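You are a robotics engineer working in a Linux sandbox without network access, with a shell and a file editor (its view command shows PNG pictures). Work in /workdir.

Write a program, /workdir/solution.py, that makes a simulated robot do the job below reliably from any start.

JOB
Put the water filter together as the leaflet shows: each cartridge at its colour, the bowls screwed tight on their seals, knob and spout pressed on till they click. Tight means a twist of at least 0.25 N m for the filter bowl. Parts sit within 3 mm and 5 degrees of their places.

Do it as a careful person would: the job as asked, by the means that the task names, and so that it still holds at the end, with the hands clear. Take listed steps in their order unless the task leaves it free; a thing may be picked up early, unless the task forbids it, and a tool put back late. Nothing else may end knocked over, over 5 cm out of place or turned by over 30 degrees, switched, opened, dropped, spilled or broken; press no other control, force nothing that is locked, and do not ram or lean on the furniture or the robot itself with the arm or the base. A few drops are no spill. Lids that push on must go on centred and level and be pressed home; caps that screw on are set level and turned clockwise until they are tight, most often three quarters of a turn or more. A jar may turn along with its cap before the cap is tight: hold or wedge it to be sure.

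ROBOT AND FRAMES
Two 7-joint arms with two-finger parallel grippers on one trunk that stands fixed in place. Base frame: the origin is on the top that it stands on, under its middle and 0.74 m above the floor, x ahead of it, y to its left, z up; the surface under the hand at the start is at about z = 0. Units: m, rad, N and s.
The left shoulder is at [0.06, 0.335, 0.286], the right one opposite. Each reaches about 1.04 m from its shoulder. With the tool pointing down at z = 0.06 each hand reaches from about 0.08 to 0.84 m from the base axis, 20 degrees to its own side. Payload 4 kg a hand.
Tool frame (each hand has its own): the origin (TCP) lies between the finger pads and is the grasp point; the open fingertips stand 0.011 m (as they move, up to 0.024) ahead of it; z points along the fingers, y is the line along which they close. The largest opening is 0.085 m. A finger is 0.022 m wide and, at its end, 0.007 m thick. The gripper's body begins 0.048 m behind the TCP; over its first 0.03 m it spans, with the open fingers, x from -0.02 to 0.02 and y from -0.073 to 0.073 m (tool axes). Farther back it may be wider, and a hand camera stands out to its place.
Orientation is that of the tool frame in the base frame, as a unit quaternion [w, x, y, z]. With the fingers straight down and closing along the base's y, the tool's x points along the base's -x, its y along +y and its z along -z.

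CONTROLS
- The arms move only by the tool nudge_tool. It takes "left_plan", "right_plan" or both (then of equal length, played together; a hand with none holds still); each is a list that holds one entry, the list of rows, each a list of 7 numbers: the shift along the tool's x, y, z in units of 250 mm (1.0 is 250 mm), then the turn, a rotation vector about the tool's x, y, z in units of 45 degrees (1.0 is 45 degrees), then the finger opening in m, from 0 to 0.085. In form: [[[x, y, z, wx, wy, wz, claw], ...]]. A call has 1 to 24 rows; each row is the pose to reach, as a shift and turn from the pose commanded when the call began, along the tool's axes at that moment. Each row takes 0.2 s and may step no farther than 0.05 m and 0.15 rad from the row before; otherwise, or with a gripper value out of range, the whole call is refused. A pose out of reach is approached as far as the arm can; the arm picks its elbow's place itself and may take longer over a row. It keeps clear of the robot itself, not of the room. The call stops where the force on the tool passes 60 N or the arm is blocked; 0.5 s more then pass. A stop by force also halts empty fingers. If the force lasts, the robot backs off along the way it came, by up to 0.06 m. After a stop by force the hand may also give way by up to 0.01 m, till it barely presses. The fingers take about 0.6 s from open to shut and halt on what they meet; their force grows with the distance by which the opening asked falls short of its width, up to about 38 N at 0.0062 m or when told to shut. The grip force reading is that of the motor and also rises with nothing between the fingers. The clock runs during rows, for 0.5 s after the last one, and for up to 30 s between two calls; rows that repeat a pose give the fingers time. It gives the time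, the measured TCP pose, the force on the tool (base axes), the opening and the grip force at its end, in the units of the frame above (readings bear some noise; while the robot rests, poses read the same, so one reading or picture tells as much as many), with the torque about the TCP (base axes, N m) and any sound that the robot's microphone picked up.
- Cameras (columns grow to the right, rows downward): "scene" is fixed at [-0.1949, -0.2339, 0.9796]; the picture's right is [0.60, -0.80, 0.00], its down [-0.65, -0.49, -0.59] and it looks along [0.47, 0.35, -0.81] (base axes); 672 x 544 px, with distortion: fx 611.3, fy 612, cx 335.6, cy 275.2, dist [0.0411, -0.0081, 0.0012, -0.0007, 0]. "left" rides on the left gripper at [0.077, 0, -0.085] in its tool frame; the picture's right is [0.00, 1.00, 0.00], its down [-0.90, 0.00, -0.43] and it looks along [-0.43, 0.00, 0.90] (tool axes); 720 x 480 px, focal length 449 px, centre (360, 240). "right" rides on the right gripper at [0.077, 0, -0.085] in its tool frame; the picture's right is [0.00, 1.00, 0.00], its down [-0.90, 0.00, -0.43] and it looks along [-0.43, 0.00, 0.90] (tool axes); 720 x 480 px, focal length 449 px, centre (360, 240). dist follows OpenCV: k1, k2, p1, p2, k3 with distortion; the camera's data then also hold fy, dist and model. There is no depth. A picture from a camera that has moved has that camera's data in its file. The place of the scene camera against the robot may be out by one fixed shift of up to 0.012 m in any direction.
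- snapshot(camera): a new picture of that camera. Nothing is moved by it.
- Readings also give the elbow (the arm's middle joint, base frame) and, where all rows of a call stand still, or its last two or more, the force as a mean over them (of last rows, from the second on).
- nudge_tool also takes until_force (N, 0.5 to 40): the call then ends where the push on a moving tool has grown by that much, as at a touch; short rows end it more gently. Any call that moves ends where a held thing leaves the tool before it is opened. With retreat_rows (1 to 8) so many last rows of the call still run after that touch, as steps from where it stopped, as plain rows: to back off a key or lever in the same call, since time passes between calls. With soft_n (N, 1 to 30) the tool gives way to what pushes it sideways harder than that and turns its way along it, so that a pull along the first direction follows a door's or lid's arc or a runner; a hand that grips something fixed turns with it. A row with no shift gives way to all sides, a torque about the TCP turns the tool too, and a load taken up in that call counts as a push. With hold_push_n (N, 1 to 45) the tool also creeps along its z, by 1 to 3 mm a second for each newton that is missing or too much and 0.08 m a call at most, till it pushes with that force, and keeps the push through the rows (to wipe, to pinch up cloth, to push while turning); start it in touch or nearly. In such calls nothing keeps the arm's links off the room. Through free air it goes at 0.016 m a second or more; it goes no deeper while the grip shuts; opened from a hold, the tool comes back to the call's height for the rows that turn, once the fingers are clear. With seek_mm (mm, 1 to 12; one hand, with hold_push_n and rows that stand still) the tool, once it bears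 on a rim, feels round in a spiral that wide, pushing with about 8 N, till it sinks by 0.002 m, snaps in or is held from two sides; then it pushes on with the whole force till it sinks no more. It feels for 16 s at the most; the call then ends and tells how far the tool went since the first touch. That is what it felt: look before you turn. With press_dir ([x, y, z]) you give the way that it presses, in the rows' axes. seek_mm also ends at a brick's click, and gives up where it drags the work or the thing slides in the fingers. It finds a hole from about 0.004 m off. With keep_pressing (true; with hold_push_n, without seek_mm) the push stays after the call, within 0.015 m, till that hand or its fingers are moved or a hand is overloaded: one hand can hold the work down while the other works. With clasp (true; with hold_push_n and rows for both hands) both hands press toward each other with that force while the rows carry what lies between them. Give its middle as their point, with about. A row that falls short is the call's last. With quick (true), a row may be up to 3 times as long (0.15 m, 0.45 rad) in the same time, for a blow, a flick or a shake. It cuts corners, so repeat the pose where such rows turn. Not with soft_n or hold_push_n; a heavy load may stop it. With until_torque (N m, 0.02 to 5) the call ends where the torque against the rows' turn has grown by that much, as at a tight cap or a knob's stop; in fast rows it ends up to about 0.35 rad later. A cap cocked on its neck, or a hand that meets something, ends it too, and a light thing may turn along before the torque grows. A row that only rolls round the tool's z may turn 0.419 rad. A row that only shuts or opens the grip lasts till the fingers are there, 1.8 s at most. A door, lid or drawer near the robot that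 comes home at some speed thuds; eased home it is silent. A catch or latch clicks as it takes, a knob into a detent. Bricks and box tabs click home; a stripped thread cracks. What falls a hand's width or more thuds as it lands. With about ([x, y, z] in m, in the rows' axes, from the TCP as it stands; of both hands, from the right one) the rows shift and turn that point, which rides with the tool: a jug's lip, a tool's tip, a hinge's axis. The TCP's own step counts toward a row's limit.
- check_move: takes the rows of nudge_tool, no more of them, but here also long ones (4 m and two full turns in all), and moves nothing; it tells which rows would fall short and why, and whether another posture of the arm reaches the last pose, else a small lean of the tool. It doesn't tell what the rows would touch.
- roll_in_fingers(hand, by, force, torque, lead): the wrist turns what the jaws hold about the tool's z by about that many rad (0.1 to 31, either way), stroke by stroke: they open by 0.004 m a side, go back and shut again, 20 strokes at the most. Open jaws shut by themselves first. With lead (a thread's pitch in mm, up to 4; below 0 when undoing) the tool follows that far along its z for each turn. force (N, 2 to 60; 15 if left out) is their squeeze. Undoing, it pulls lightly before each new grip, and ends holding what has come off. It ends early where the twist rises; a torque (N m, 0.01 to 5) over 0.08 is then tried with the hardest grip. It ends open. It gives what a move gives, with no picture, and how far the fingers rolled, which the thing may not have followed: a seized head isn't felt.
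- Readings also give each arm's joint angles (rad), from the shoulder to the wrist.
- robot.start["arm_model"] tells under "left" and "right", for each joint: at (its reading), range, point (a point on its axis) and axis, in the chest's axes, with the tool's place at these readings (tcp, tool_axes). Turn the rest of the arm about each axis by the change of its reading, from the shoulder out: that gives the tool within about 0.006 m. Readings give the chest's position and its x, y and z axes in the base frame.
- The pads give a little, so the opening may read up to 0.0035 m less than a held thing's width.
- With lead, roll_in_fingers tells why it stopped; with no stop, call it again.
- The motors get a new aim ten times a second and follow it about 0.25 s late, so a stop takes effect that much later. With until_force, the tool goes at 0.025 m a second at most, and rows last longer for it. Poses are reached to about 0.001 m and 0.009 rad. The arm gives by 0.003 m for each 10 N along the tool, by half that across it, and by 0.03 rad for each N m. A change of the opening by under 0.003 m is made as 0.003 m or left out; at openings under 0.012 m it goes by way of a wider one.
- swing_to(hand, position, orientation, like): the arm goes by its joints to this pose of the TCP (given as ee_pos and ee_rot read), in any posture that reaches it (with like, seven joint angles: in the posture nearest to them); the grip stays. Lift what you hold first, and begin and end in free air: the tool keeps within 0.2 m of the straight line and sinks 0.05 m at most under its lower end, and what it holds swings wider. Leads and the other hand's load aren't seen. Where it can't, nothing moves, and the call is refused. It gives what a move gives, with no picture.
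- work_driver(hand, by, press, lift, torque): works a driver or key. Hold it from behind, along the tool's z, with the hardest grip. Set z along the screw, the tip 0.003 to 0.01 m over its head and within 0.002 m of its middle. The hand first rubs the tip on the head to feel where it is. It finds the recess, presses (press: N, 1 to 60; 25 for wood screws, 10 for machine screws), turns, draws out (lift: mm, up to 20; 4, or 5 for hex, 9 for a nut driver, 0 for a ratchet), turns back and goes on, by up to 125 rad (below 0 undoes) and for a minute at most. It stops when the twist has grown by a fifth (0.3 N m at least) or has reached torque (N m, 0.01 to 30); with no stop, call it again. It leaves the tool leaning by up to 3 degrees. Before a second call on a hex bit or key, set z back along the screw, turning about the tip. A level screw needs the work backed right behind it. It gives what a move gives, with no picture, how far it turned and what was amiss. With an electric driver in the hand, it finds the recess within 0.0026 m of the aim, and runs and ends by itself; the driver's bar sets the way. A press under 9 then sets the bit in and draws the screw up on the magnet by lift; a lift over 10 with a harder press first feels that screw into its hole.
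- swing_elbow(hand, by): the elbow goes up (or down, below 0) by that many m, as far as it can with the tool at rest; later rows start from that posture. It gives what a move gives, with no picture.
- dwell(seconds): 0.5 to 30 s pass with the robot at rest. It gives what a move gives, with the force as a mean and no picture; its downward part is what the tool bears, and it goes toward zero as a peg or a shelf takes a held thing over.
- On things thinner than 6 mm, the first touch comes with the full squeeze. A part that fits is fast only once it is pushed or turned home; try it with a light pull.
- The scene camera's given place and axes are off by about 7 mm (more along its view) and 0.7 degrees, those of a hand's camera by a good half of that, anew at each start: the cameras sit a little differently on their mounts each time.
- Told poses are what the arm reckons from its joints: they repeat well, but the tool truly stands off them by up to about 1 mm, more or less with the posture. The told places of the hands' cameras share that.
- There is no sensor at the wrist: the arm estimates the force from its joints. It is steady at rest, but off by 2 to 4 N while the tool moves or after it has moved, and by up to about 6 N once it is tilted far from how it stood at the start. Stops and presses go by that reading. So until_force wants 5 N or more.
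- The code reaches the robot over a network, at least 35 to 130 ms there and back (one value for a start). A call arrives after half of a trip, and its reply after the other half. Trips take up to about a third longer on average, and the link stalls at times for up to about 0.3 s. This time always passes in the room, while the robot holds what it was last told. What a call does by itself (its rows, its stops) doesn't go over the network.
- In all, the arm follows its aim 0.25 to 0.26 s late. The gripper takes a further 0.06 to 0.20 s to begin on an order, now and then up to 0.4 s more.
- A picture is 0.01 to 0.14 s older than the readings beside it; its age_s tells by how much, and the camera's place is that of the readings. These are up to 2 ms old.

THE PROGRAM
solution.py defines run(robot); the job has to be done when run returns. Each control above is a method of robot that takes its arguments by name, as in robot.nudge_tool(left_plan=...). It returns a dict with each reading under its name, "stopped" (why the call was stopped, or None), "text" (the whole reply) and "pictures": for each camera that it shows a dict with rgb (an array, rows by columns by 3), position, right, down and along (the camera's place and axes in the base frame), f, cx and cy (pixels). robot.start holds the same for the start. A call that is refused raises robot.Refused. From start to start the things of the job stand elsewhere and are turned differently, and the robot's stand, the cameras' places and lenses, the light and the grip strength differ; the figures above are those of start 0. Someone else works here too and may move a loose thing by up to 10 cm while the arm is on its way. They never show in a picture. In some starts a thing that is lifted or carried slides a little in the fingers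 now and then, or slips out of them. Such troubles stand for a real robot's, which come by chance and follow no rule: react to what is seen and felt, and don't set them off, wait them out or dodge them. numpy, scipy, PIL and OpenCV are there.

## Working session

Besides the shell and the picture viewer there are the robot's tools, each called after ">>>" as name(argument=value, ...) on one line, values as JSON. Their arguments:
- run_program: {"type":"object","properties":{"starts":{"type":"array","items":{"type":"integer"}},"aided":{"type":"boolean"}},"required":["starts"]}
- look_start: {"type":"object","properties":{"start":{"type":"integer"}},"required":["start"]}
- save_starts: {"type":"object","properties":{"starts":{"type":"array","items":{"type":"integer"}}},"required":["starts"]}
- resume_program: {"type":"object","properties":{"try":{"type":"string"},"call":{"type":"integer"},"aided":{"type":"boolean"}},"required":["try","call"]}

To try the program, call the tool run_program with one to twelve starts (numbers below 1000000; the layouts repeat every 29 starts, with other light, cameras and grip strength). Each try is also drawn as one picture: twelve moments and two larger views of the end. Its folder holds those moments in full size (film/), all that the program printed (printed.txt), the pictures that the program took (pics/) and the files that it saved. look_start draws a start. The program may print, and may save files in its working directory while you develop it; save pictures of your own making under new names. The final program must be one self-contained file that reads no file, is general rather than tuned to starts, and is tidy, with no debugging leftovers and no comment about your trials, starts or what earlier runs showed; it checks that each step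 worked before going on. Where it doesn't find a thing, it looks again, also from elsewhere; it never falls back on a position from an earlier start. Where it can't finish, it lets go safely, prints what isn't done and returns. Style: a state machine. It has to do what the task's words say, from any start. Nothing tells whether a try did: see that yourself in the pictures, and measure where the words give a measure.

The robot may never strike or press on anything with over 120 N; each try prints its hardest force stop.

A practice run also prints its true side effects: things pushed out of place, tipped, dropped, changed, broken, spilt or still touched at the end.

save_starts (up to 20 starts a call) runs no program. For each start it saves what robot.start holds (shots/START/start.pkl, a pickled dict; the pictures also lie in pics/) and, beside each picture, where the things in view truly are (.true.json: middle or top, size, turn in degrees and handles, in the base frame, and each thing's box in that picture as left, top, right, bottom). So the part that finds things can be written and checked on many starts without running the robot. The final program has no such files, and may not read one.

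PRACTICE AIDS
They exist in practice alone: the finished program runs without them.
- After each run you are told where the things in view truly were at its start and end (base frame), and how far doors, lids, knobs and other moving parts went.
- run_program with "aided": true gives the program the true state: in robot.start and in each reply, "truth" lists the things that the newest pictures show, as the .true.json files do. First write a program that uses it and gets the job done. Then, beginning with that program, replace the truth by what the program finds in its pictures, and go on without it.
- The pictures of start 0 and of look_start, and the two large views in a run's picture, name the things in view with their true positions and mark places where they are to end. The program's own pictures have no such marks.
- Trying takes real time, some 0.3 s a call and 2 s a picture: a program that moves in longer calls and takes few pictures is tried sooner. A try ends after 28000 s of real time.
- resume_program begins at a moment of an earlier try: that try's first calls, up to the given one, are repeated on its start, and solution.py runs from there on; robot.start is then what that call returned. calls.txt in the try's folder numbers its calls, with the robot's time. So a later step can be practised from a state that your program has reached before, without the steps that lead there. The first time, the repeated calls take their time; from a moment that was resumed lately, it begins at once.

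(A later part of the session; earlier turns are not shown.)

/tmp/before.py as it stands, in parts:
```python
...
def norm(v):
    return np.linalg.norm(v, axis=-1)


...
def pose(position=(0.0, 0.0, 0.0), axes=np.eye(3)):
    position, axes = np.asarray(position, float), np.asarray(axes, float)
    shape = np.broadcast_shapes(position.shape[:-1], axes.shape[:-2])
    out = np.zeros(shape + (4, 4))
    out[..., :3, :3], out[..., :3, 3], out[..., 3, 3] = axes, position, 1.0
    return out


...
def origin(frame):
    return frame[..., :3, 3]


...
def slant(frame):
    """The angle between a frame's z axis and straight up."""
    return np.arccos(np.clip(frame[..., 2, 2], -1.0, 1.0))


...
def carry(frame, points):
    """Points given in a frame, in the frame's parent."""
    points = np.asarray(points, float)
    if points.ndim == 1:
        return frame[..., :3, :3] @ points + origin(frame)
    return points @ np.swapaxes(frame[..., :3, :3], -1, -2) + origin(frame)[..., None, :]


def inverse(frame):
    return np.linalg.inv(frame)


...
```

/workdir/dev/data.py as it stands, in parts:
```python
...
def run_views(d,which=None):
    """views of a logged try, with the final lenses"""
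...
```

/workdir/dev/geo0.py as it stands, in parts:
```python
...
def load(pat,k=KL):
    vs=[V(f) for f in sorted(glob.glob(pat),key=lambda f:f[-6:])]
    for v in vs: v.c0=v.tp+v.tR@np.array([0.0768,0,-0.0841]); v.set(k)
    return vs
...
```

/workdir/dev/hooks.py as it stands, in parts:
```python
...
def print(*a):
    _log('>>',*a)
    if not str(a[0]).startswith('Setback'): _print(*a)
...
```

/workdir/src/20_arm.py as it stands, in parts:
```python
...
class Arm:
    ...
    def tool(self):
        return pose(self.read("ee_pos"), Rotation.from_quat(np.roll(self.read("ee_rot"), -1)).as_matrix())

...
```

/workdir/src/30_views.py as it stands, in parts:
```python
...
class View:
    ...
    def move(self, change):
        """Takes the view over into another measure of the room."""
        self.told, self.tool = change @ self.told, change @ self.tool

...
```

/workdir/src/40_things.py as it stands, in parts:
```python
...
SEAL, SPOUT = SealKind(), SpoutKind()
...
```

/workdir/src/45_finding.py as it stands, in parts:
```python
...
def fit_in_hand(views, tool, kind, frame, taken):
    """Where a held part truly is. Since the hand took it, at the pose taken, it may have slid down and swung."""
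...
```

```bash
cd /workdir && cat src/32_outlines.py; cat dev/data.py dev/c3.py dev/c6.py dev/f3.py; ls runs | tail -30
```

```text
# ---------------------------------------------------------------- outlines
# An outline, seen from eyes (k, 1, 3) given in its own frame, returns its points, their outward directions and the
# stretch of outline that each stands for, which is nil where the point is hidden.

BATCH = 1000


class Turned:
    """A body turned about z. Its profile lists (radius, height) with the material on the left.

    The corners listed as creases show where both their faces do, or from all sides if the body is clear.
    """

    def __init__(self, profile, count=40, creases=(), only=None, place=(0.0, 0.0, 0.0), clear=False):
        self.profile, self.place, self.clear = np.array(profile, float), np.array(place, float), clear
        steps = np.diff(self.profile, axis=0)
        self.normals = unit(steps[:, ::-1] * [1, -1])
        self.radial = axis(spin((np.arange(count) + 0.5) * 2 * np.pi / count), 0)
        convex = np.sum(self.normals[:-1] * steps[1:], axis=1) < 0
        self.rims = [(i + 1, convex[i], i + 1 in creases) for i in range(len(convex)) if only is None or i + 1 in only]
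        counts = np.round(norm(steps) / self.profile[:, 0].max() * count / 8).astype(int)
        self.walls = [(i, n) for i, n in enumerate(counts) if n and abs(self.normals[i, 0]) > 0.5 and only is None]

    def __call__(self, eyes):
        eyes, pieces = eyes - self.place, []
        for i, convex, crease in self.rims:
            points = self.profile[i, 0] * self.radial + self.profile[i, 1] * UP
            faces = [across * self.radial + upward * UP for across, upward in self.normals[i - 1:i + 1]]
            first, second = (np.sum(face * (eyes - points), axis=-1) > 0 for face in faces)
            shown = (first ^ second) & convex | (first & second | self.clear) & crease
            stretch = np.cross(UP, self.radial) * 2 * np.pi * self.profile[i, 0] / len(points)
            pieces.append((points, sum(faces), stretch * shown[..., None]))
        for i, count in self.walls:
            step, (across, upward) = (self.profile[i + 1] - self.profile[i]) / count, self.normals[i]
            radii, heights = (self.profile[i] + np.outer(np.arange(count) + 0.5, step)).T[..., None]
            offset = self.profile[i] @ self.normals[i] - upward * eyes[..., 2]
            cosine = offset / (across * norm(eyes[..., :2]) + 1e-12)
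            for side in (-1, 1):
                angle = heading(eyes) + side * np.arccos(np.clip(cosine, -1, 1))
                radial = np.stack([np.cos(angle), np.sin(angle), 0 * angle], axis=-1)
                stretch = (step[0] * radial + step[1] * UP) * (np.abs(cosine) < 1)[..., None]
                pieces.append((radii * radial + heights * UP, radial * across, stretch))
        points, outward, stretch = joined(pieces)
        return points + self.place, outward, stretch


class Tube:
    """A bent tube along a line of points."""

    def __init__(self, line, radius):
        self.middles, self.steps, self.radius = (line[1:] + line[:-1]) / 2, np.diff(line, axis=0), radius

    def __call__(self, eyes):
        across = unit(np.cross(self.steps, self.middles - eyes))
        return joined([(self.middles + side * self.radius * across, side * across, self.steps) for side in (-1, 1)])


class Border:
    """The straight edges of a flat face, given by its corners."""

    def __init__(self, corners, spacing=0.012, sides=None):
        corners, pieces = np.array(corners, float), []
        for i in range(len(corners)) if sides is None else sides:
            edge = corners[(i + 1) % len(corners)] - corners[i]
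            count = math.ceil(norm(edge) / spacing)
            points = corners[i] + np.outer((np.arange(count) + 0.5) / count, edge)
            pieces.append((points[None], corners[i] + edge / 2 - corners.mean(axis=0), edge / count))
        self.piece = joined(pieces)

    def __call__(self, eyes):
        return joined([(self.piece[0] + 0 * eyes, *self.piece[1:])])


def joined(pieces):
    return tuple(np.concatenate(arrays, axis=1) for arrays in zip(*(np.broadcast_arrays(*piece) for piece in pieces)))


def cylinder(radius, length, count=40, **options):
    return Turned([(0.0, 0.0), (radius, 0.0), (radius, length), (0.0, length)], count, **options)


def rectangle(low, high, height, **options):
    return Border([(low[0], low[1], height), (high[0], low[1], height), (high[0], high[1], height),
                   (low[0], high[1], height)], **options)


def trace(view, outlines, frames):
    """Outlines at frames (k, 4, 4) in a view: their points, and those points' pixels, normals and lengths."""
    relative = inverse(view.camera) @ frames
    points, outward, stretch = joined([outline(origin(inverse(relative))[:, None]) for outline in outlines])
    seen, rotation = carry(relative, points), np.swapaxes(relative[:, :3, :3], 1, 2)
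    plane = np.cross(stretch @ rotation, seen)
    plane *= np.sign(np.sum(plane * (outward @ rotation), axis=-1))[..., None]
    lengths = norm(plane[..., :2]) * view.focal / np.maximum(seen[..., 2], 0.005) ** 2 * (seen[..., 2] > 0.02)
    return points, view.pixels(seen), unit(plane[..., :2]), lengths


def contrast(view, clear, layer, outlines, frames, gap):
    """How much of each outline has the colour inside and not outside, and how much of it is in sight, as shares."""
    if len(frames) > BATCH:
        return np.hstack([contrast(view, clear, layer, outlines, frames[i:i + BATCH], gap)
                          for i in range(0, len(frames), BATCH)])
    _, pixels, normals, lengths = trace(view, outlines, frames)
    step = normals * np.maximum(gap * view.focal / norm(origin(frames) - origin(view.camera)), 1.5)[:, None, None]
    shown = lengths * sample(clear, pixels + step) / np.maximum(lengths.sum(axis=1, keepdims=True), 1e-9)
    match = sample(view.layers[layer], pixels - step) * (1 - sample(view.layers[layer], pixels + step))
    return (shown * match).sum(axis=1), shown.sum(axis=1)


class Sighting:
    """The edges of a view within reach of an outline: those of a colour's layer, or without one, any."""

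    def __init__(self, view, clear, layer, outlines, frame, reach):
        points, pixels, normals, lengths = (item[0] for item in trace(view, outlines, frame[None]))
        shown = (lengths > 0.05) & (sample(clear, pixels) > 0.99)
        self.view, self.points, self.pixels, self.normals = view, points[shown], pixels[shown], normals[shown]
        self.weights = np.minimum(lengths[shown], 6.0) / 6.0
        self.span = max(reach * view.focal / np.median(norm(carry(frame, points) - origin(view.camera))), 2.0)
        count = round(2 * min(self.span, 60.0))
        offsets = np.arange(-count - 2, count + 3) / 2
        beside = np.multiply.outer([-1.0, 0.0, 1.0], self.normals[:, ::-1] * [1, -1])
        places = (self.pixels + beside)[:, :, None] + offsets[:, None] * self.normals[:, None]
        lines = sample(view.layers[layer] if layer else view.rgb, places).mean(axis=0)
        drop = lines[:, :-2] - lines[:, 2:]
        strength = drop / 0.06 if layer else norm(drop) / (1.5 + 0.035 * lines[:, 1:-1].mean(axis=2))
        before, here, after = strength[:, :-2], strength[:, 1:-1], strength[:, 2:]
        self.peaks = np.where((here >= before) & (here > after), here, 0.0).astype(np.float32)
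        between_samples = 0.25 * (before - after) / np.minimum(before - 2 * here + after, -1e-6)
        self.offsets = offsets[2:-2] + np.clip(between_samples, -0.25, 0.25)

    def shifts(self, frame):
        """How far each point of the outline moves outward, in pixels, when it is put at that frame."""
        return np.sum((self.view.project(carry(frame, self.points)) - self.pixels) * self.normals, axis=1)

    def strongest(self):
        """For each point, the offset of the likeliest edge, and whether there is one."""
        merit = self.peaks * (self.peaks > 1) / (1 + (self.offsets / self.span) ** 2)
        best = (np.arange(len(merit)), merit.argmax(axis=1))
        return self.offsets[best], merit[best] > 0

    def votes(self, shifts, blur):
        """How much of the outline lies on edges for each row of shifts, give or take that many pixels."""
        spread = gaussian_filter1d(ramp(self.peaks, 0.6, 2.0), 2 * blur, axis=1, mode="constant") * 5 * blur
        table = np.pad(np.tanh(1.3 * spread), ((0, 0), (1, 1))) * self.weights[:, None].astype(np.float32)
        columns = np.clip(2 * shifts + table.shape[1] / 2, 0, table.shape[1] - 1).astype(np.int32)
        return table.ravel()[columns + np.arange(len(table), dtype=np.int32) * table.shape[1]].sum(axis=1)


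def moved(frame, change):
    """The frame shifted and turned by six numbers along its own axes."""
    return frame @ pose(change[:3], turn(change[3:]))


def hunt(sightings, slopes, state):
    """The step from a state that lays most of the outlines on edges: a swarm of tries that draws ever closer."""
    weight = sum(sighting.weights.sum() for sighting in sightings)
    stiffness = sum(slope.T * sighting.weights @ slope / sighting.span ** 2
                    for sighting, slope in zip(sightings, slopes))
    chance, steps = np.random.default_rng(0), np.zeros((1, len(state)))
    for width in (0.45, 0.2, 0.12, 0.07, 0.04):
        precision = stiffness / weight * len(state) / (2 * width) ** 2 + np.eye(len(state)) / (2 * width)
        spread = np.linalg.cholesky(np.linalg.inv(precision))
        tries = np.resize(steps, (2000, len(state))) + chance.normal(size=(2000, len(state))) @ spread.T
        steps = np.vstack([steps, tries]).astype(np.float32)
        merit = sum(sighting.votes(steps @ slope.T.astype(np.float32), max(0.4 * width * sighting.span, 0.8))
                    for sighting, slope in zip(sightings, slopes))
        steps = steps[np.argsort(0.01 * weight * np.sum((state + steps) ** 2, axis=1) - merit)[:60]]
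    return steps[0]


def fit(views, stages, frame, play, solids=(), calibrate=False):
    """Lays outlines on the edges of views. Play says how far the frame may be off along and about its own axes.

    Each stage is outlines, a layer (or None) and a reach in m. Returns the frame and the share of the outline in
    sight that lies on an edge. With calibrate, the way the camera sits on its mount is fitted as well.
    """
    arm, clears = views[0].arm, [view.clear(solids) for view in views]
    play = np.append(play, [0.006] * 3 + [0.01] * 3 if calibrate else [0.0] * 6)
    basis, lens, state, share = np.diag(play)[:, play > 0], arm.lens, np.zeros(np.count_nonzero(play)), 0.0

    def placed(values):
        change = basis @ values
        arm.lens = moved(lens, change[6:])
        return moved(frame, change[:6])

    def shifts(values):
        current = placed(values)
        return np.concatenate([sighting.shifts(current) for sighting in sightings])

    def slopes():
        nearby = np.column_stack([shifts(state + 1e-3 * step) for step in np.eye(len(state))])
        return (nearby - shifts(state)[:, None]) / 1e-3

    for outlines, layer, reach in stages:
        sightings = [Sighting(view, clear, layer, outlines, placed(state), reach) for view, clear in zip(views, clears)]
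        sizes = [len(sighting.points) for sighting in sightings]
        offsets, hits = (np.concatenate(items) for items in zip(*(sighting.strongest() for sighting in sightings)))
        if hits.sum() < 8:
            return placed(0 * state), 0.0
        if layer is None and reach > 0.002:
            state = state + hunt(sightings, np.split(slopes(), np.cumsum(sizes)[:-1]), state)
            continue
        weights = np.concatenate([sighting.weights for sighting in sightings])
        scale = np.repeat([sighting.span for sighting in sightings], sizes) / 4
        for _ in range(5):
            miss, slope = shifts(state) - offsets, slopes()
            trust = weights * hits / (scale ** 2 + miss ** 2)
            curvature = slope.T * trust @ slope + np.eye(len(state))
            state = state - np.linalg.solve(curvature, slope.T @ (trust * miss) + state)
        share = np.sum(weights * hits * (np.abs(shifts(state) - offsets) < 2.5 * scale)) / weights.sum()
    return placed(state), share

import sys,glob,pickle,os,time; sys.path.insert(0,'/workdir/dev')
from fake import lib,Fake
from montage import montage
m=lib(); globals().update({k:v for k,v in m.__dict__.items() if not k.startswith('__')})
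def rig_of(start):
    class R: 
        class Refused(Exception): pass
    r=R(); r.start=start; return Rig(r)
def rig_for(d):
    n=int(d.rstrip('/').split('start')[-1]); f=d+'/start.pkl'
    return rig_of(pickle.load(open(f if os.path.exists(f) else '/workdir/shots/%d/start.pkl'%(n%29),'rb')))
def load(rig,f):
    D=pickle.load(open(f,'rb')); hand='left' if f[-7]=='l' else 'right'
    rig.reading={**rig.reading,**D['last']}
    v=View(D['pic'],rig.arms[hand]); v.truth=D.get('truth') or []; v.raw=D['pic']['rgb']; v.name=f.split('/')[-1][:-4]
    return v
def bgr(v): return cv2.cvtColor(v.raw,cv2.COLOR_RGB2BGR)
def layers(v,solids=()):
    L=v.layers; im=np.zeros(v.raw.shape,np.float32)
    for k,c in (('red',(0,0,255)),('green',(0,255,0)),('blue',(255,0,0)),('grey',(130,130,130))): im+=L[k][...,None]*np.array(c,np.float32)
    c=v.clear(solids); im[c==0]=im[c==0]*.5+np.array([70,0,70]); return np.clip(im,0,255).astype(np.uint8)
def dots(im,uv,col=(255,0,255),sc=1):
    for u in np.reshape(uv,(-1,2)):
        if np.all(np.abs(u)<5000): cv2.circle(im,(int(round((u[0]+.5)*sc-.5)),int(round((u[1]+.5)*sc-.5))),0 if sc==1 else 1,col,-1)
    return im
def run_views(d,which=None):
    """views of a logged try, with the final lenses"""
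    d=glob.glob('/workdir/runs/'+d+'*')[0]; r=rig_for(d); M=pickle.load(open(d+'/meta.pkl','rb'))
    files=sorted([f for f in glob.glob(d+'/pics/*.png') if not os.path.basename(f).startswith('000_')],key=lambda f:int(os.path.basename(f).split('_')[0]))
    assert len(files)>=len(M),(len(files),len(M))
    for x in M: r.arms[x['hand']].lens=x['lens']
    for i,(x,f) in enumerate(zip(M,files)):
        if which is None or (which(x) if callable(which) else i in which):
            r.reading={**r.reading,**x['last']}; rgb=cv2.cvtColor(cv2.imread(f),cv2.COLOR_BGR2RGB)
            v=View({**x['pic'],'rgb':rgb},r.arms[x['hand']]); v.raw=rgb; v.truth=x['truth']; v.meta=x; v.name='%s#%d'%(d.split('/')[-1],i); v.index=i
            yield v
from data import *
KINDS={k.name:k for k in [SEAL,*CARTRIDGES.values(),BOWL,KNOB,SPOUT]}
def crop(v,k,f,sc=3,size=(320,320),outl=None):
    im=cv2.resize(bgr(v),None,fx=sc,fy=sc,interpolation=cv2.INTER_CUBIC)
    _,px,nn,l=trace(v,outl or k.details,f[None]); dots(im,px[l>0],(255,0,255),sc)
    c=(np.median(px[l>0],axis=0)*sc).astype(int); w,h=size; c=np.clip(c,[w//2,h//2],[720*sc-w//2,480*sc-h//2])
    out=im[c[1]-h//2:c[1]+h//2,c[0]-w//2:c[0]+w//2].copy(); cv2.putText(out,v.name[-8:],(3,14),0,.5,(0,255,255),1); return out
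def part_of(v):
    k=[k for k in KINDS.values() if v.meta['step'].startswith(k.name)][0]; return k
if __name__=='__main__':
    ims=[]
    for v in run_views('028_start116',[56,57,58,59,60,61]):
        k=part_of(v)
        f=v.tool@inverse(v.meta['grasp']) if v.meta['state']=='lower' else [f for n,f,s in v.meta['parts'] if n==k.name][0]
        if v.meta['state']!='lower': f,q=refit([v],k,f,.004,resting=True); print(q)
        ims.append(crop(v,k,f,3 if v.meta['state']!='lower' else 2,(480,480)))
    montage(ims,3,1,'/workdir/view/m.png')
from c3 import *
ims=[]
for a in sys.argv[1:]:
    d,ii=a.split(':')
    for v in run_views(d,[int(i) for i in ii.split(',')]):
        im=bgr(v); cv2.putText(im,v.name[-8:]+' '+v.meta['state'],(3,18),0,.6,(0,255,255),2); ims.append(im)
montage(ims,3 if len(ims)>4 else 2,0.7 if len(ims)>4 else 1,'/workdir/view/m.png')
from c3 import *
def scene_of(v):
    x=v.meta; s=Scene(v.arm.rig); s.head=x['heads'][x['hand']]; s.leaflet=x['leaflet']; s.board=x['board']
    for p,(n,f,seated) in zip(s.parts,x['parts']): p.frame,p.seated=f,seated
    return s
def err(v,f):
    t=[t for t in v.truth if 'spout' in t['name']]
    if not t: return 'no truth'
    t=t[0]; return '%5.1f tilt %3.0f/%d'%(1000*norm(carry(f,[0.0285,0,0.0755])-t['centre']),np.degrees(slant(f)),t['tilt'])
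def tumbled(views, bearers):
    """Rough poses of a spout that leans on other things: tries that creep toward its streak in all the views."""
    line, chance, maps = SPOUT.outline[0].middles, np.random.default_rng(0), []
    for view in views:
        mask = (view.layers["streak"] * view.clear() > 0.5).astype(np.uint8)
        away = cv2.distanceTransform(1 - mask, cv2.DIST_L2, 3) * view.camera[2, 3] / view.focal
        maps.append(np.where(view.clear() > 0, ramp(away, 0.03, 0.0), 0.0).astype(np.float32))
    def misses(points):
        return np.array([0.03 * (1 - sample(near, view.project(points))) for view, near in zip(views, maps)])
    def merit(frames, width):
        points = carry(frames, line)
        return np.mean(np.exp(-misses(points) / width), axis=(0, -1)) - 20 * np.maximum(-points[..., 2].min(axis=-1), 0)
    pixels = 3 * np.argwhere(maps[-1][::3, ::3] == 1)[:, ::-1]
    seeds = np.concatenate([views[-1].at_height(pixels, height) for height in np.arange(0.004, 0.16, 0.004)])
    seeds = seeds[misses(seeds).max(axis=0) < 0.001]
    if not len(seeds): return []
    N=60000
    frames = pose(chance.choice(seeds, N), Rotation.random(N, chance).as_matrix()) @ pose(-chance.choice(line, N))
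    for width, count in ((0.012,600),(0.012,600),(0.008,300),(0.008,300),(0.005,150),(0.005,150),(0.003,80),(0.003,80),(0.002,40),(0.002,40)):
        frames = frames[np.argsort(-merit(frames, width))[:count]]
        steps = chance.normal(size=(count, 40, 6)) * width * chance.random((count,40,1))*0.6; steps[:,0]=0
        tries = frames[:, None] @ pose(SPOUT.middle+steps[..., :3], turn(steps[..., 3:] / [0.05,0.05,0.025])) @ pose(-SPOUT.middle)
        frames = tries[np.arange(count), merit(tries, width).argmax(axis=1)]
    m=merit(frames,0.002); o=np.argsort(-m)
    return frames[o],m[o],len(seeds)
if __name__=='__main__':
  for n,ii in ((425,(21,22)),(425,(23,24)),(425,(38,39)),(429,(19,20)),(429,(22,23)),(431,(25,26)),(431,(29,30)),(431,(31,32)),(439,(19,20)),(439,(23,24)),(439,(29,30)),(443,(19,20)),(443,(46,47)),(427,(19,20)),(427,(21,22)),(421,(21,22)),(441,(20,21))):
    V=list(run_views('059_start%d'%n,ii)); s=scene_of(V[0]); t=time.time()
    F,m,ns=tumbled(V,None); t=time.time()-t
    seen=[]; out=[]
    for f,q in zip(F,m):
        if len(seen)<3 and not any(same_pose(SPOUT,f,g) for g in seen):
            seen.append(f); a,g=appraise(V,SPOUT,f,s.clutter(Part(SPOUT),True),False)
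            out.append('%.2f %s -> %.2f %s'%(q,err(V[0],f),a,err(V[0],g)))
    print(n,ii,ns,'%.1fs'%t,' | '.join(out))
057_start413
057_start414
057_start415
057_start416
057_start417
058_start416
059_start421
059_start423
059_start425
059_start427
059_start429
059_start431
059_start433
059_start435
059_start437
059_start439
059_start441
059_start443
060_start447
060_start448
060_start449
060_start450
060_start451
060_start452
060_start453
060_start454
060_start455
060_start456
060_start457
060_start458
```

```bash
cd /workdir && for n in 449 453 457; do echo == $n; awk '/examine \[spout\]/{p=1} p' runs/060_start$n/log.txt | cut -c1-190 | head -70; done
```

```text
== 449
 980.0 examine [spout] #71
 983.6    swing 
 985.9    swing 
 990.7    measure 2 0.83 
 990.7    err [-2.0, -0.6, 0.0] tilt 2/2 yawerr 0
 990.7 plan  #73
 990.7    right hold [8.0, 0.0, 128.0] tilt -0 on head cpu 0.4
 990.7 pick  #73
 994.7    swing 
 997.8    swing 
1001.4    swing 
1004.2    swing 
1006.9    swing 
1008.2    offset [2.2, 0.2, 0.0] err [0.2, -0.4, 0.0] tilt 2/2 yawerr 0
1013.8    feel short 0.8 z 139.9
1018.1    hangs False [0.42, 0.96] [([0.25, 0.204, 0.016], 0)]
1019.3    width 0.008 37.6
1019.3 bring  #75
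1023.1    FORCED SLIP at [406.0, -34.0, 211.0]
1023.1 >> Setback in lower: forced.
1023.1    LOSE spout err [-3.8, -10.4, -34.0] tilt 2/6 yawerr 0
1023.1 recover  #75
1023.9 search  #75
1028.3    lost []
1028.3 examine [spout] #77
1037.6    measure 2 0.63 
1037.6    err [0.8, -1.0, -1.2] tilt 93/93 yawerr -179
1037.6 plan  #79
1037.6    right hold [0.0, 20.0, 85.0] tilt 45 on head cpu 0.4
1037.6 pick  #79
1040.2    offset [-0.4, 0.6, -0.0] err [0.4, -0.4, -1.2] tilt 93/93 yawerr -179
1045.8    feel short 0.9 z 25.9
1048.4    width 0.008 38.1
1048.4 bring  #80
1052.7 lower  #80
1056.0    swing 
1059.0    swing 
1062.0    swing 
1062.0    hand ['l'] expected err [-1.3, 0.4, -1.0] tilt 0/1 yawerr -2 fitted err [0.1, -2.0, -1.7] tilt 7/1 yawerr -2
1067.1    feel short 29.4 z 137.7
1076.4   push 10 z 116.7 [-1.2, 0.9, -0.7]  stopped in row 5 (right hand): it sank and bears again, or is held from two sides; the commanded pose is now the measured one
1078.5 examine [spout] #82
1082.0    swing 
1085.1    swing 
1088.3    swing 
1095.8   !! thud None 
1095.8    measure 2 0.27 
1098.2    measure 3 0.18 
1108.5    measure 4 0.22 
1108.5    LOSE spout err [50.7, 117.6, 104.4] tilt 0/93 yawerr 128
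1108.5 >> Setback in examine: the pictures of the spout don't agree.
1108.5 recover  #86
1110.0 search  #86
1116.1    lost []
1116.1 examine [spout] #88
1123.8    measure 2 0.67 
1123.8    err [-1.0, 0.4, -1.2] tilt 93/93 yawerr 180
1123.8 plan  #90
1123.8    right hold [0.0, -18.0, 51.0] tilt 0 on head cpu 0.3
1123.8 pick  #90
1130.5    offset [-0.2, -0.2, -0.0] err [-1.2, 0.3, -1.2] tilt 93/93 yawerr 180
1135.2    feel short 0.6 z 25.7
1137.5    width 0.0173 37.8
1137.5 bring  #91
1148.5    swing 
1149.2 lower  #91
1153.5    hand ['l'] expected err [0.3, 1.4, -1.2] tilt 0/0 yawerr -1 fitted err [-13.6, 15.1, -20.9] tilt 0/0 yawerr -1
1157.4    feel short 0.4 z 95.3
1159.8    hand ['l'] expected err [-0.1, 1.2, -1.3] tilt 0/0 yawerr 0 fitted err [-0.1, 1.2, -1.3] tilt 0/0 yawerr 0
1163.6    feel short 10.5 z 86.4
== 453
1014.9 examine [spout] #71
1019.2    measure 2 0.80 
1019.2    err [-0.7, -1.3, 0.0] tilt 2/2 yawerr 1
1019.2 plan  #73
1019.2    right hold [8.0, 0.0, 128.0] tilt -0 on head cpu 0.3
1019.2 pick  #73
1023.4    offset [0.6, -0.3, 0.0] err [-0.0, -1.5, 0.0] tilt 2/2 yawerr 1
1029.2    feel short 1.1 z 138.4
1035.4    hangs False [0.0, 0.91] [([0.2, 0.199, 0.016], 0)]
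1036.8    width 0.008 38.4
1038.0    FORCED SLIP at [186.0, 66.0, 188.0]
1038.0 >> Setback in bring: forced.
1038.0    LOSE spout err [-0.0, -5.5, -16.0] tilt 2/2 yawerr 1
1038.0 recover  #75
1039.8 search  #75
1044.4    lost []
1044.4 examine [spout] #77
1051.3    measure 2 0.70 
1051.3    err [-0.9, -1.2, -2.7] tilt 96/97 yawerr -178
1051.3 plan  #79
1051.3    left hold [0.0, 20.0, 85.0] tilt 45 on head cpu 0.3
1051.3 pick  #79
1055.5    swing 
1058.6    swing 
1061.6    swing 
1064.8    swing 
1067.8    swing 
1070.9    swing 
1072.4    offset [1.9, 2.0, 0.0] err [1.1, 0.8, -2.7] tilt 96/97 yawerr -178
1078.3    feel short 0.6 z 31.2
1081.0    width 0.008 38.8
1081.0 bring  #80
1088.6    swing 
1094.5    swing 
1095.7 lower  #80
1102.6    hand ['r'] expected err [2.9, 3.3, -1.7] tilt 0/1 yawerr -8 fitted err [26.8, 20.5, 4.3] tilt 10/1 yawerr -8
1107.0    feel short 8.2 z 120.2
1109.6 examine [spout] #82
1122.6    measure 2 0.24 
1125.2    measure 3 0.17 
1129.2    swing 
1132.2    swing 
1132.2    measure 4 0.16 
1132.2    LOSE spout err [-31.0, 11.6, 86.9] tilt 0/90 yawerr 62
1132.2 >> Setback in examine: the pictures of the spout don't agree.
1132.2 recover  #86
1133.9 search  #86
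1140.6    lost []
1140.6 examine [spout] #88
1154.4    measure 2 0.67 
1154.4    err [-44.3, 20.2, 7.2] tilt 96/90 yawerr 90
1154.4 plan  #90
1154.4 >> Setback in plan: no hand can bring the spout to its place.
1154.4 recover  #90
1160.9 examine [spout] #90
1165.9    measure 2 0.68 
1165.9    err [-49.3, 18.2, 6.8] tilt 95/90 yawerr 92
1165.9 plan  #92
1165.9 >> Setback in plan: no hand can bring the spout to its place.
1165.9 recover  #92
1171.2 examine [spout] #92
1174.8    swing 
1178.0    swing 
1181.4    swing 
1184.5    swing 
1188.1    measure 2 0.65 
1188.1    err [-45.4, 20.7, 5.3] tilt 89/90 yawerr 90
1188.1 plan  #94
1188.1 >> Setback in plan: no hand can bring the spout to its place.
1188.1 recover  #94
== 457
1136.1 examine [spout] #77
1143.0    measure 2 0.80 
1143.0    err [-0.8, -0.4, 0.0] tilt 2/2 yawerr 0
1143.0 plan  #79
1143.0    right hold [8.0, 0.0, 128.0] tilt -0 on head cpu 0.4
1143.0 pick  #79
1145.4    offset [-0.4, -0.2, 0.0] err [-1.1, -0.7, 0.0] tilt 2/2 yawerr 0
1149.5    feel short 0.2 z 139.2
1153.7    hangs False [0.38, 0.92] [([0.246, 0.2, 0.016], 0)]
1154.8    width 0.0081 38.8
1154.8 bring  #81
1157.8   !! thud None 
1157.8    FORCED SLIP at [303.0, 49.0, 340.0]
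1157.8 >> Setback in bring: forced.
1157.8    LOSE spout err [1.9, -10.7, -34.0] tilt 2/7 yawerr -1
1157.8 recover  #81
1158.6 search  #81
1161.6    swing 
1164.3    swing 
1166.9    swing 
1170.3    swing 
1174.6    swing 
1177.6    lost []
1177.6 examine [spout] #83
1185.4    measure 2 0.68 
1185.4    err [1.1, 0.8, -1.2] tilt 93/93 yawerr 180
1185.4 plan  #85
1185.4    left hold [61.0, -22.0, 121.0] tilt 137 STAGING [286.0, -79.0, 11.0] cpu 0.8
1185.4 pick  #85
1193.3    offset [-0.2, 1.6, 0.0] err [0.9, 2.4, -1.2] tilt 93/93 yawerr 180
1199.0    feel short 1.2 z 25.5
1201.6    width 0.0084 39.0
1201.6 bring  #86
1204.8 lower  #86
1209.6    hand ['r'] expected err [4.1, 2.3, -0.5] tilt 92/92 yawerr -176 fitted err [4.1, 2.3, -0.5] tilt 92/92 yawerr -176
1215.2    feel short 11.3 z 24.7
1217.4 examine [spout] #88
1222.0    swing 
1224.9    swing 
1227.9    swing 
1233.8    measure 2 0.65 
1233.8    err [0.2, -0.2, -0.2] tilt 93/93 yawerr 180
1233.8 plan  #90
1233.8    left hold [-0.0, -19.0, 45.0] tilt -0 on head cpu 0.3
1233.8 pick  #90
1246.5    offset [0.2, 1.2, -0.0] err [0.5, 1.0, -0.2] tilt 93/93 yawerr 180
1251.4    feel short 1.0 z 28.1
1253.8    width 0.017 38.9
1253.8 bring  #91
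1259.7 lower  #91
1264.0    hand ['r'] expected err [-2.3, -1.6, -0.3] tilt 0/4 yawerr -1 fitted err [7.5, 0.9, -1.3] tilt 1/4 yawerr -1
1269.0    feel short 31.2 z 101.2
1274.0   push 10 z 80.3 [-1.3, 3.3, 1.1]  stopped in row 5 (left hand): it sank and bears again, or is held from two sides; the commanded pose is now the measured one
1276.5 examine [spout] #93
1296.9    measure 2 0.18 
1310.3    swing 
1310.3    measure 3 0.18 
1315.8    measure 4 0.15 
1315.8    LOSE spout err [47.9, 1.8, 86.3] tilt 0/95 yawerr 2
1315.8 >> Setback in examine: the pictures of the spout don't agree.
1315.8 recover  #97
1317.4 search  #97
1322.5    lost []
1322.5 examine [spout] #99
1344.0    swing 
1344.0    measure 2 0.54 
1355.7    swing 
1355.7    measure 3 0.51 
1358.9    measure 4 0.51 
1358.9    err [35.8, -6.4, 35.7] tilt 88/95 yawerr 79
```

```bash
cd /workdir/dev && grep -h "   hand \[" ../runs/060_start*/log.txt | grep yawerr | grep -v "^$" | cut -c1-160 | grep -v "tilt [0-9]*/[0-9]* fitted" | head -60; python c6.py 060_start449:80,81,91,92 060_start453:80,81 060_start457:91,92
```

```text
 792.7    hand ['r'] expected err [-0.0, -0.4, 0.4] tilt 90/91 yawerr -2 fitted err [-1.0, -0.4, 0.2] tilt 91/91 yawerr -2
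1215.7    hand ['r'] expected err [0.4, 0.9, -0.6] tilt 0/1 yawerr -1 fitted err [0.4, 1.1, -2.0] tilt 0/1 yawerr -1
1268.5    hand ['l'] expected err [-1.3, -0.1, -1.2] tilt 0/1 yawerr -1 fitted err [-1.3, -0.2, 0.5] tilt 0/1 yawerr -1
1062.0    hand ['l'] expected err [-1.3, 0.4, -1.0] tilt 0/1 yawerr -2 fitted err [0.1, -2.0, -1.7] tilt 7/1 yawerr -2
1153.5    hand ['l'] expected err [0.3, 1.4, -1.2] tilt 0/0 yawerr -1 fitted err [-13.6, 15.1, -20.9] tilt 0/0 yawerr -1
1159.8    hand ['l'] expected err [-0.1, 1.2, -1.3] tilt 0/0 yawerr 0 fitted err [-0.1, 1.2, -1.3] tilt 0/0 yawerr 0
1223.7    hand ['r'] expected err [-1.9, 2.3, 0.8] tilt 0/2 yawerr -2 fitted err [-3.1, 1.7, 1.1] tilt 1/2 yawerr -2
1232.7    hand ['r'] expected err [1.5, 0.1, -1.2] tilt 93/93 yawerr 159 fitted err [1.3, 0.1, -1.3] tilt 93/93 yawerr 159
1292.5    hand ['r'] expected err [1.7, -0.3, -1.2] tilt 0/1 yawerr 0 fitted err [1.7, -0.3, -1.2] tilt 0/1 yawerr 0
1340.2    hand ['l'] expected err [-0.4, 0.7, 0.4] tilt 0/1 yawerr -1 fitted err [-0.2, 0.5, -0.6] tilt 1/1 yawerr -1
1058.2    hand ['l'] expected err [-1.3, -0.1, -2.7] tilt 0/0 yawerr -1 fitted err [-1.3, -0.1, -2.7] tilt 0/0 yawerr -1
1102.1    hand ['r'] expected err [0.2, -1.4, 0.8] tilt 0/0 yawerr 1 fitted err [0.1, -2.9, 0.8] tilt 1/0 yawerr 1
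1225.1    hand ['r'] expected err [1.2, 0.6, -1.7] tilt 93/93 yawerr 170 fitted err [0.4, 0.6, -1.1] tilt 94/93 yawerr 170
1299.9    hand ['r'] expected err [1.2, -0.7, -0.7] tilt 0/1 yawerr -3 fitted err [0.5, -0.9, -0.0] tilt 0/1 yawerr -3
1368.8    hand ['l'] expected err [2.7, 0.4, 1.1] tilt 0/2 yawerr 0 fitted err [1.8, 0.4, -1.7] tilt 1/2 yawerr 0
1102.6    hand ['r'] expected err [2.9, 3.3, -1.7] tilt 0/1 yawerr -8 fitted err [26.8, 20.5, 4.3] tilt 10/1 yawerr -8
 965.7    hand ['l'] expected err [0.0, 3.5, 2.5] tilt 0/1 yawerr -0 fitted err [0.0, 3.5, 2.5] tilt 0/1 yawerr -0
1013.6    hand ['l'] expected err [1.3, 0.9, -1.0] tilt 0/1 yawerr -2 fitted err [1.2, 1.2, 0.7] tilt 1/1 yawerr -2
1222.2    hand ['l'] expected err [1.5, -1.4, -0.9] tilt 0/1 yawerr -0 fitted err [0.2, -1.5, 1.2] tilt 0/1 yawerr -0
1209.6    hand ['r'] expected err [4.1, 2.3, -0.5] tilt 92/92 yawerr -176 fitted err [4.1, 2.3, -0.5] tilt 92/92 yawerr -176
1264.0    hand ['r'] expected err [-2.3, -1.6, -0.3] tilt 0/4 yawerr -1 fitted err [7.5, 0.9, -1.3] tilt 1/4 yawerr -1
1472.6    hand ['r'] expected err [2.4, 2.6, -3.0] tilt 93/91 yawerr -107 fitted err [3.4, 2.4, -2.3] tilt 90/91 yawerr -107
 766.6    hand ['l'] expected err [-0.1, 0.2, 0.7] tilt 90/90 yawerr 0 fitted err [-0.3, 0.1, -0.5] tilt 91/90 yawerr 0
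1277.1    hand ['r'] expected err [-0.9, -0.6, 0.0] tilt 0/1 yawerr 1 fitted err [0.2, -0.5, 0.5] tilt 1/1 yawerr 1
1325.9    hand ['l'] expected err [-1.6, -0.5, -0.2] tilt 1/1 yawerr 1 fitted err [1.1, 0.1, -3.0] tilt 1/1 yawerr 1
```

View /workdir/view/m.png

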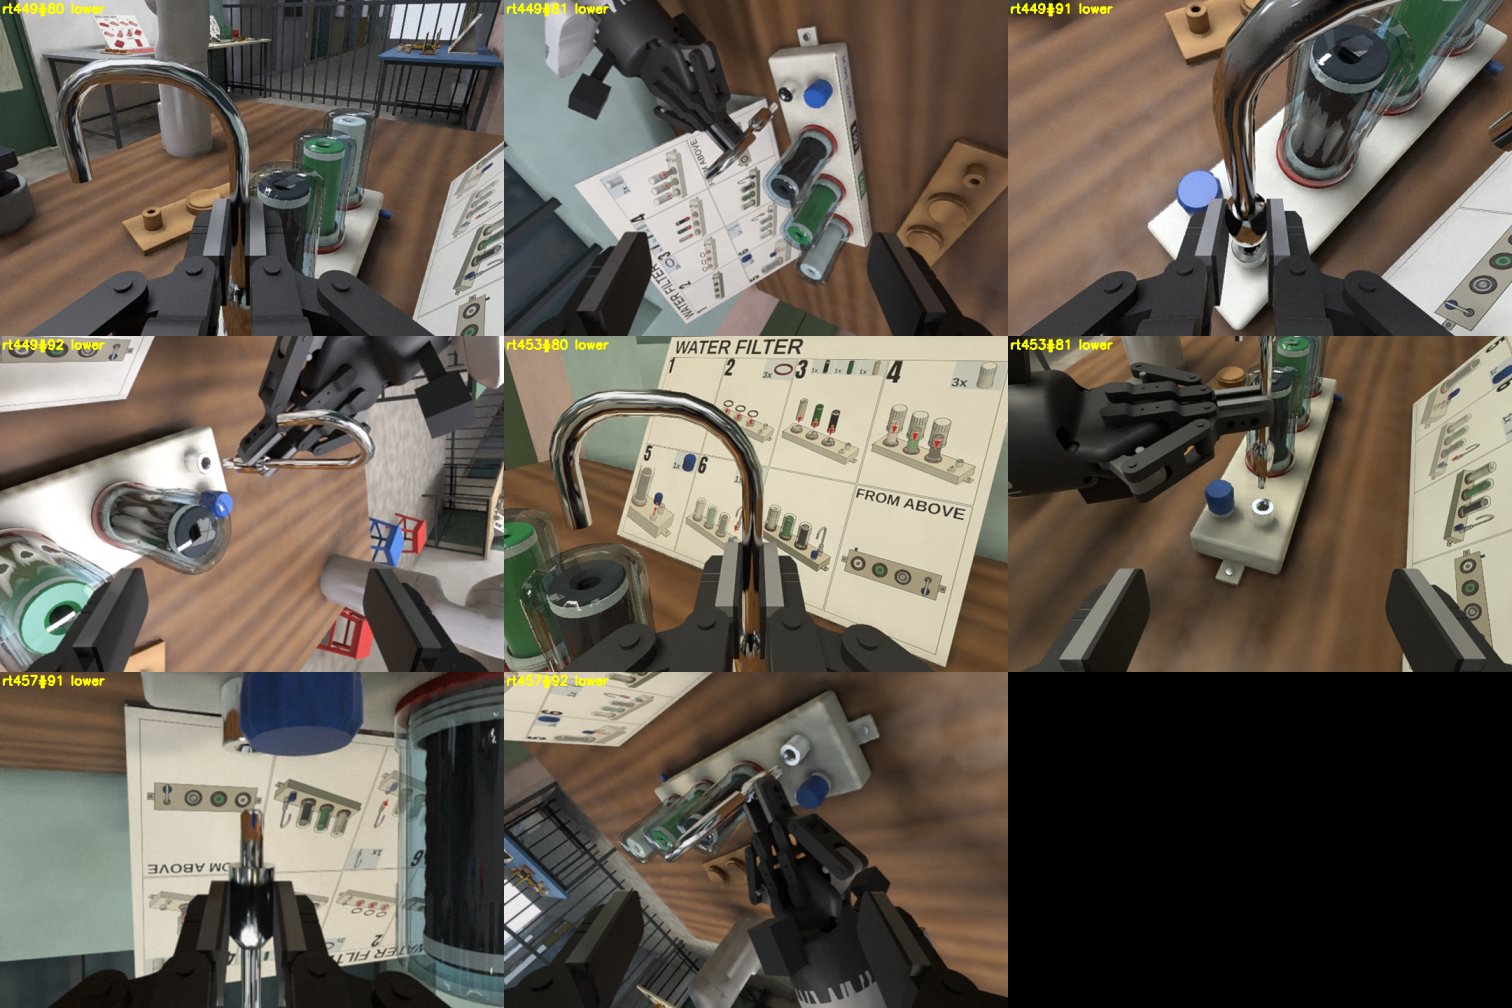

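```bash
cd /workdir/dev && cat > g1.py <<'E'
from f3 import *
def pairs(d):
    V=list(run_views(d,lambda x:x['state']=='lower' and x['step']=='spout'))
    i=0
    while i+1<len(V):
        a,b=V[i],V[i+1]
        if a.arm is not b.arm and b.index==a.index+1:
            H=a.meta['heads']; b.move(H[a.arm.name]@inverse(H[b.arm.name])); yield a,b; i+=2
        else: i+=1
def report(v,f,ref):
    t=[t for t in v.truth if 'spout' in t['name']][0]
    return '%4.1f %3.0f/%2d tip%5.1f'%(1000*norm(carry(f,[0.0285,0,0.0755])-t['centre']),np.degrees(slant(f)),t['tilt'],1000*norm((origin(f)-origin(ref))[:2]))
if __name__=='__main__':
  for d in sorted(glob.glob('/workdir/runs/059*')+glob.glob('/workdir/runs/060*')):
    d=d.split('/')[-1]
    for a,b in pairs(d):
        g=a.meta['grasp']; held=a.tool@inverse(g)
        if not [t for t in a.truth if 'spout' in t['name']]: continue
        out=[report(a,held,held)]
        for V in ([b],[a],[a,b]):
            out.append(report(a,fit_in_hand(V,a.tool,SPOUT,held,a.tool),held))
        print(d,a.index,(origin(g)*1000).round().astype(int),' | '.join(out),flush=True)
E
python g1.py
```

```text
059_start435 24 [  0 -18  51]  0.6   0/ 1 tip  0.0 |  0.6   0/ 1 tip  0.0 |  5.0   5/ 1 tip  1.8 |  5.0   5/ 1 tip  1.8
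059_start435 29 [  8   0 128]  3.0   0/ 2 tip  0.0 |  3.2   1/ 2 tip  3.7 |  4.0   1/ 2 tip  1.9 |  2.3   1/ 2 tip  2.7
059_start437 31 [ 0 18 51]  1.1   0/ 0 tip  0.0 |  1.2   0/ 0 tip  1.0 |  1.7   1/ 0 tip  2.4 |  1.2   1/ 0 tip  1.9
059_start437 36 [  8   0 128]  2.9   0/ 1 tip  0.0 |  2.2   1/ 1 tip  0.0 |  3.9   0/ 1 tip  0.3 |  1.3   2/ 1 tip  0.5
060_start447 94 [ 0 20 85]  1.1   0/ 1 tip  0.0 |  5.8   4/ 1 tip 11.2 |  1.4   5/ 1 tip  6.0 |  1.5   1/ 1 tip  0.8
060_start447 99 [  8   0 128]  1.8   0/ 1 tip  0.0 |  1.4   0/ 1 tip  0.3 |  3.2   1/ 1 tip  1.0 |  2.4   1/ 1 tip  0.6
060_start449 80 [ 0 20 85]  1.7   0/ 1 tip  0.0 |  2.6   7/ 1 tip 12.1 |  0.6   2/ 1 tip  2.1 |  0.6   2/ 1 tip  2.1
060_start449 91 [  0 -17  51]  0.6   0/ 1 tip  0.0 |  0.6   0/ 1 tip  0.0 |  0.6   1/ 1 tip  1.0 |  0.6   1/ 1 tip  1.0
060_start449 93 [  0 -36  71] 28.3   0/ 0 tip  0.0 | 28.3   0/ 0 tip  0.0 | 33.3  15/ 0 tip 21.2 | 33.3  15/ 0 tip 21.3
060_start449 98 [  8   0 128]  3.1   0/ 2 tip  0.0 |  3.8   1/ 2 tip  0.8 |  3.8   4/ 2 tip  4.1 |  3.6   2/ 2 tip  2.0
060_start450 87 [  0 -21  67]  1.9  93/93 tip  0.0 |  1.7  98/93 tip  3.3 |  2.3  94/93 tip  1.0 |  2.3  93/93 tip  0.9
060_start450 92 [  0 -18  51]  2.1   0/ 1 tip  0.0 |  2.1   0/ 1 tip  0.0 |  2.4   1/ 1 tip  1.4 |  2.4   1/ 1 tip  1.4
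060_start450 97 [  8   0 128]  1.0   0/ 1 tip  0.0 |  1.1   1/ 1 tip  1.7 |  2.3   2/ 1 tip  2.5 |  0.9   1/ 1 tip  1.7
060_start451 95 [ 0 20 85]  2.4   0/ 1 tip  0.0 |  2.4   0/ 1 tip  0.0 |  3.5   1/ 1 tip  3.5 |  3.5   1/ 1 tip  3.5
060_start451 100 [  7   0 127]  1.6   0/ 0 tip  0.0 |  3.1   1/ 0 tip  0.4 |  1.6   1/ 0 tip  2.9 |  1.8   1/ 0 tip  1.8
060_start452 83 [  0 -22 121]  1.5  93/93 tip  0.0 |  0.7  94/93 tip  1.0 |  4.3 103/93 tip  0.6 |  2.7  97/93 tip  1.5
060_start452 88 [  0 -20  85]  1.4   0/ 1 tip  0.0 |  1.4   0/ 1 tip  0.2 |  1.4   1/ 1 tip  1.2 |  0.9   0/ 1 tip  0.8
060_start452 93 [  8   0 128]  3.0   0/ 2 tip  0.0 |  5.0   3/ 2 tip  3.0 |  2.3   3/ 2 tip  2.1 |  1.2   2/ 2 tip  1.0
060_start453 80 [ 0 20 85]  3.4   0/ 1 tip  0.0 |  3.4   0/ 1 tip  0.0 |  2.9   2/ 1 tip  3.4 |  2.9   2/ 1 tip  3.4
060_start455 80 [ 0 18 50]  4.3   0/ 1 tip  0.0 |  4.3   0/ 1 tip  0.0 |  1.8   4/ 1 tip  0.3 |  1.8   4/ 1 tip  0.3
060_start456 83 [  8   0 128]  2.5   0/ 1 tip  0.0 |  0.6   0/ 1 tip  2.0 |  4.6   1/ 1 tip  3.1 |  1.2   1/ 1 tip  1.3
060_start457 86 [ 60 -21 120]  4.7  92/92 tip  0.0 |  4.7  92/92 tip  0.0 |  1.6  96/92 tip  5.2 |  1.6  96/92 tip  5.2
060_start457 91 [  0 -20  45]  2.9   0/ 4 tip  0.0 |  9.1   1/ 4 tip  2.7 |  4.5   4/ 4 tip  3.0 |  1.0   0/ 4 tip  1.8
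060_start457 113 [  0 -22 121]  4.7  93/91 tip  0.0 |  4.4  89/91 tip  3.3 |  6.1  91/91 tip  0.9 |  6.0  92/91 tip  0.5
060_start458 91 [ 0 20 44]  1.0   0/ 1 tip  0.0 | 11.1   1/ 1 tip  4.5 |  1.0   1/ 1 tip  2.4 |  0.8   1/ 1 tip  2.0
060_start458 96 [  7   0 128]  1.7   1/ 1 tip  0.0 |  3.0   1/ 1 tip  3.0 |  2.8   2/ 1 tip  3.1 |  3.2   1/ 1 tip  1.5
```

```bash
cd /workdir/dev && cat > g2.py <<'E'
from g1 import *
R=[]
for d in sorted(glob.glob('/workdir/runs/0[456]*')):
    if not os.path.exists(d+'/meta.pkl'): continue
    try: M=pickle.load(open(d+'/meta.pkl','rb'))
    except Exception: continue
    if not any(x['state']=='lower' and x['step']=='spout' and x['truth'] for x in M): continue
    d=d.split('/')[-1]
    for a,b in pairs(d):
        g=a.meta['grasp']; held=a.tool@inverse(g)
        if not [t for t in a.truth if 'spout' in t['name']]: continue
        p=[x for x in M[:a.index] if x['state']=='pick'][-1]; q=p['last'][p['hand']+'_ee_rot']
        taken=pose(axes=Rotation.from_quat([*q[1:],q[0]]).as_matrix())
        out=[report(a,held,held)]
        for V in ([b],[a,b]):
            out.append(report(a,fit_in_hand(V,a.tool,SPOUT,held,taken),held))
        print(d,a.index,(origin(g)*1000).round().astype(int),' | '.join(out),flush=True)
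E
python g2.py
```

```text
040_start238 81 [  9   0 127]  0.6   0/ 0 tip  0.0 |  1.0   1/ 0 tip  2.5 |  1.5   0/ 0 tip  2.1
040_start240 82 [  8   0 128]  1.4   0/ 0 tip  0.0 |  1.9   1/ 0 tip  2.0 |  2.0   0/ 0 tip  1.6
040_start241 77 [  9   0 128]  1.6   0/ 1 tip  0.0 |  1.8   0/ 1 tip  0.3 |  2.1   2/ 1 tip  0.9
040_start242 76 [  7   0 128]  1.2   0/ 0 tip  0.0 |  0.8   0/ 0 tip  0.4 |  1.1   0/ 0 tip  0.7
040_start243 83 [  7   0 128]  2.4   0/ 1 tip  0.0 |  2.9   1/ 1 tip  1.0 |  2.7   1/ 1 tip  0.9
040_start248 83 [  8   0 128]  0.7   0/ 0 tip  0.0 |  1.4   0/ 0 tip  1.7 |  3.2   2/ 0 tip  0.4
040_start249 80 [  8   0 128]  1.2   0/ 0 tip  0.0 |  2.5   0/ 0 tip  0.3 |  3.1   0/ 0 tip  1.2
040_start256 75 [  8   0 128]  2.5   0/ 0 tip  0.0 |  1.2   0/ 0 tip  2.2 |  1.3   0/ 0 tip  2.3
040_start261 75 [  8   0 128]  0.9   0/ 0 tip  0.0 |  0.7   0/ 0 tip  1.4 |  1.0   1/ 0 tip  1.0
040_start277 93 [  8   0 127] 12.4   0/ 1 tip  0.0 |  0.6   1/ 1 tip  2.5 |  2.5   0/ 1 tip  4.6
059_start435 24 [  0 -18  51]  0.6   0/ 1 tip  0.0 |  0.6   0/ 1 tip  0.0 |  5.0   5/ 1 tip  1.8
059_start435 29 [  8   0 128]  3.0   0/ 2 tip  0.0 |  3.2   1/ 2 tip  3.7 |  2.3   1/ 2 tip  2.7
059_start437 31 [ 0 18 51]  1.1   0/ 0 tip  0.0 |  1.2   0/ 0 tip  1.0 |  1.2   1/ 0 tip  1.9
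059_start437 36 [  8   0 128]  2.9   0/ 1 tip  0.0 |  2.2   1/ 1 tip  0.0 |  1.3   2/ 1 tip  0.5
060_start447 94 [ 0 20 85]  1.1   0/ 1 tip  0.0 |  5.8   4/ 1 tip 11.2 |  1.5   1/ 1 tip  0.8
060_start447 99 [  8   0 128]  1.8   0/ 1 tip  0.0 |  1.4   0/ 1 tip  0.3 |  2.4   1/ 1 tip  0.6
060_start449 80 [ 0 20 85]  1.7   0/ 1 tip  0.0 |  2.6   7/ 1 tip 12.1 |  0.6   2/ 1 tip  2.1
060_start449 91 [  0 -17  51]  0.6   0/ 1 tip  0.0 | 27.9   0/ 1 tip 19.4 |  0.6   1/ 1 tip  1.0
060_start449 93 [  0 -36  71] 28.3   0/ 0 tip  0.0 | 28.3   0/ 0 tip  0.0 | 33.3  15/ 0 tip 21.3
060_start449 98 [  8   0 128]  3.1   0/ 2 tip  0.0 |  3.8   1/ 2 tip  0.8 |  3.6   2/ 2 tip  2.0
060_start450 87 [  0 -21  67]  1.9  93/93 tip  0.0 |  1.7  98/93 tip  3.3 |  2.3  93/93 tip  0.9
060_start450 92 [  0 -18  51]  2.1   0/ 1 tip  0.0 |  2.1   0/ 1 tip  0.0 |  2.4   1/ 1 tip  1.4
060_start450 97 [  8   0 128]  1.0   0/ 1 tip  0.0 |  1.1   1/ 1 tip  1.7 |  0.9   1/ 1 tip  1.7
060_start451 95 [ 0 20 85]  2.4   0/ 1 tip  0.0 |  2.4   0/ 1 tip  0.0 |  3.5   1/ 1 tip  3.5
060_start451 100 [  7   0 127]  1.6   0/ 0 tip  0.0 |  3.1   1/ 0 tip  0.4 |  1.8   1/ 0 tip  1.8
060_start452 83 [  0 -22 121]  1.5  93/93 tip  0.0 |  0.7  94/93 tip  1.0 |  2.7  97/93 tip  1.5
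060_start452 88 [  0 -20  85]  1.4   0/ 1 tip  0.0 |  1.4   0/ 1 tip  0.2 |  0.9   0/ 1 tip  0.8
060_start452 93 [  8   0 128]  3.0   0/ 2 tip  0.0 |  5.0   3/ 2 tip  3.0 |  1.2   2/ 2 tip  1.0
060_start453 80 [ 0 20 85]  3.4   0/ 1 tip  0.0 | 32.5  10/ 1 tip 42.8 |  2.9   2/ 1 tip  3.4
060_start455 80 [ 0 18 50]  4.3   0/ 1 tip  0.0 |  4.3   0/ 1 tip  0.0 | 11.9   3/ 1 tip  4.7
060_start456 83 [  8   0 128]  2.5   0/ 1 tip  0.0 |  0.6   0/ 1 tip  2.0 |  1.2   1/ 1 tip  1.3
060_start457 86 [ 60 -21 120]  4.7  92/92 tip  0.0 |  4.7  92/92 tip  0.0 |  1.6  96/92 tip  5.2
060_start457 91 [  0 -20  45]  2.9   0/ 4 tip  0.0 |  9.1   1/ 4 tip  2.7 |  5.0   2/ 4 tip  5.3
060_start457 113 [  0 -22 121]  4.7  93/91 tip  0.0 | 12.4  89/91 tip  9.5 |  6.0  92/91 tip  0.5
060_start458 91 [ 0 20 44]  1.0   0/ 1 tip  0.0 | 11.1   1/ 1 tip  4.5 |  0.8   1/ 1 tip  2.0
060_start458 96 [  7   0 128]  1.7   1/ 1 tip  0.0 |  3.0   1/ 1 tip  3.0 |  3.2   1/ 1 tip  1.5
```

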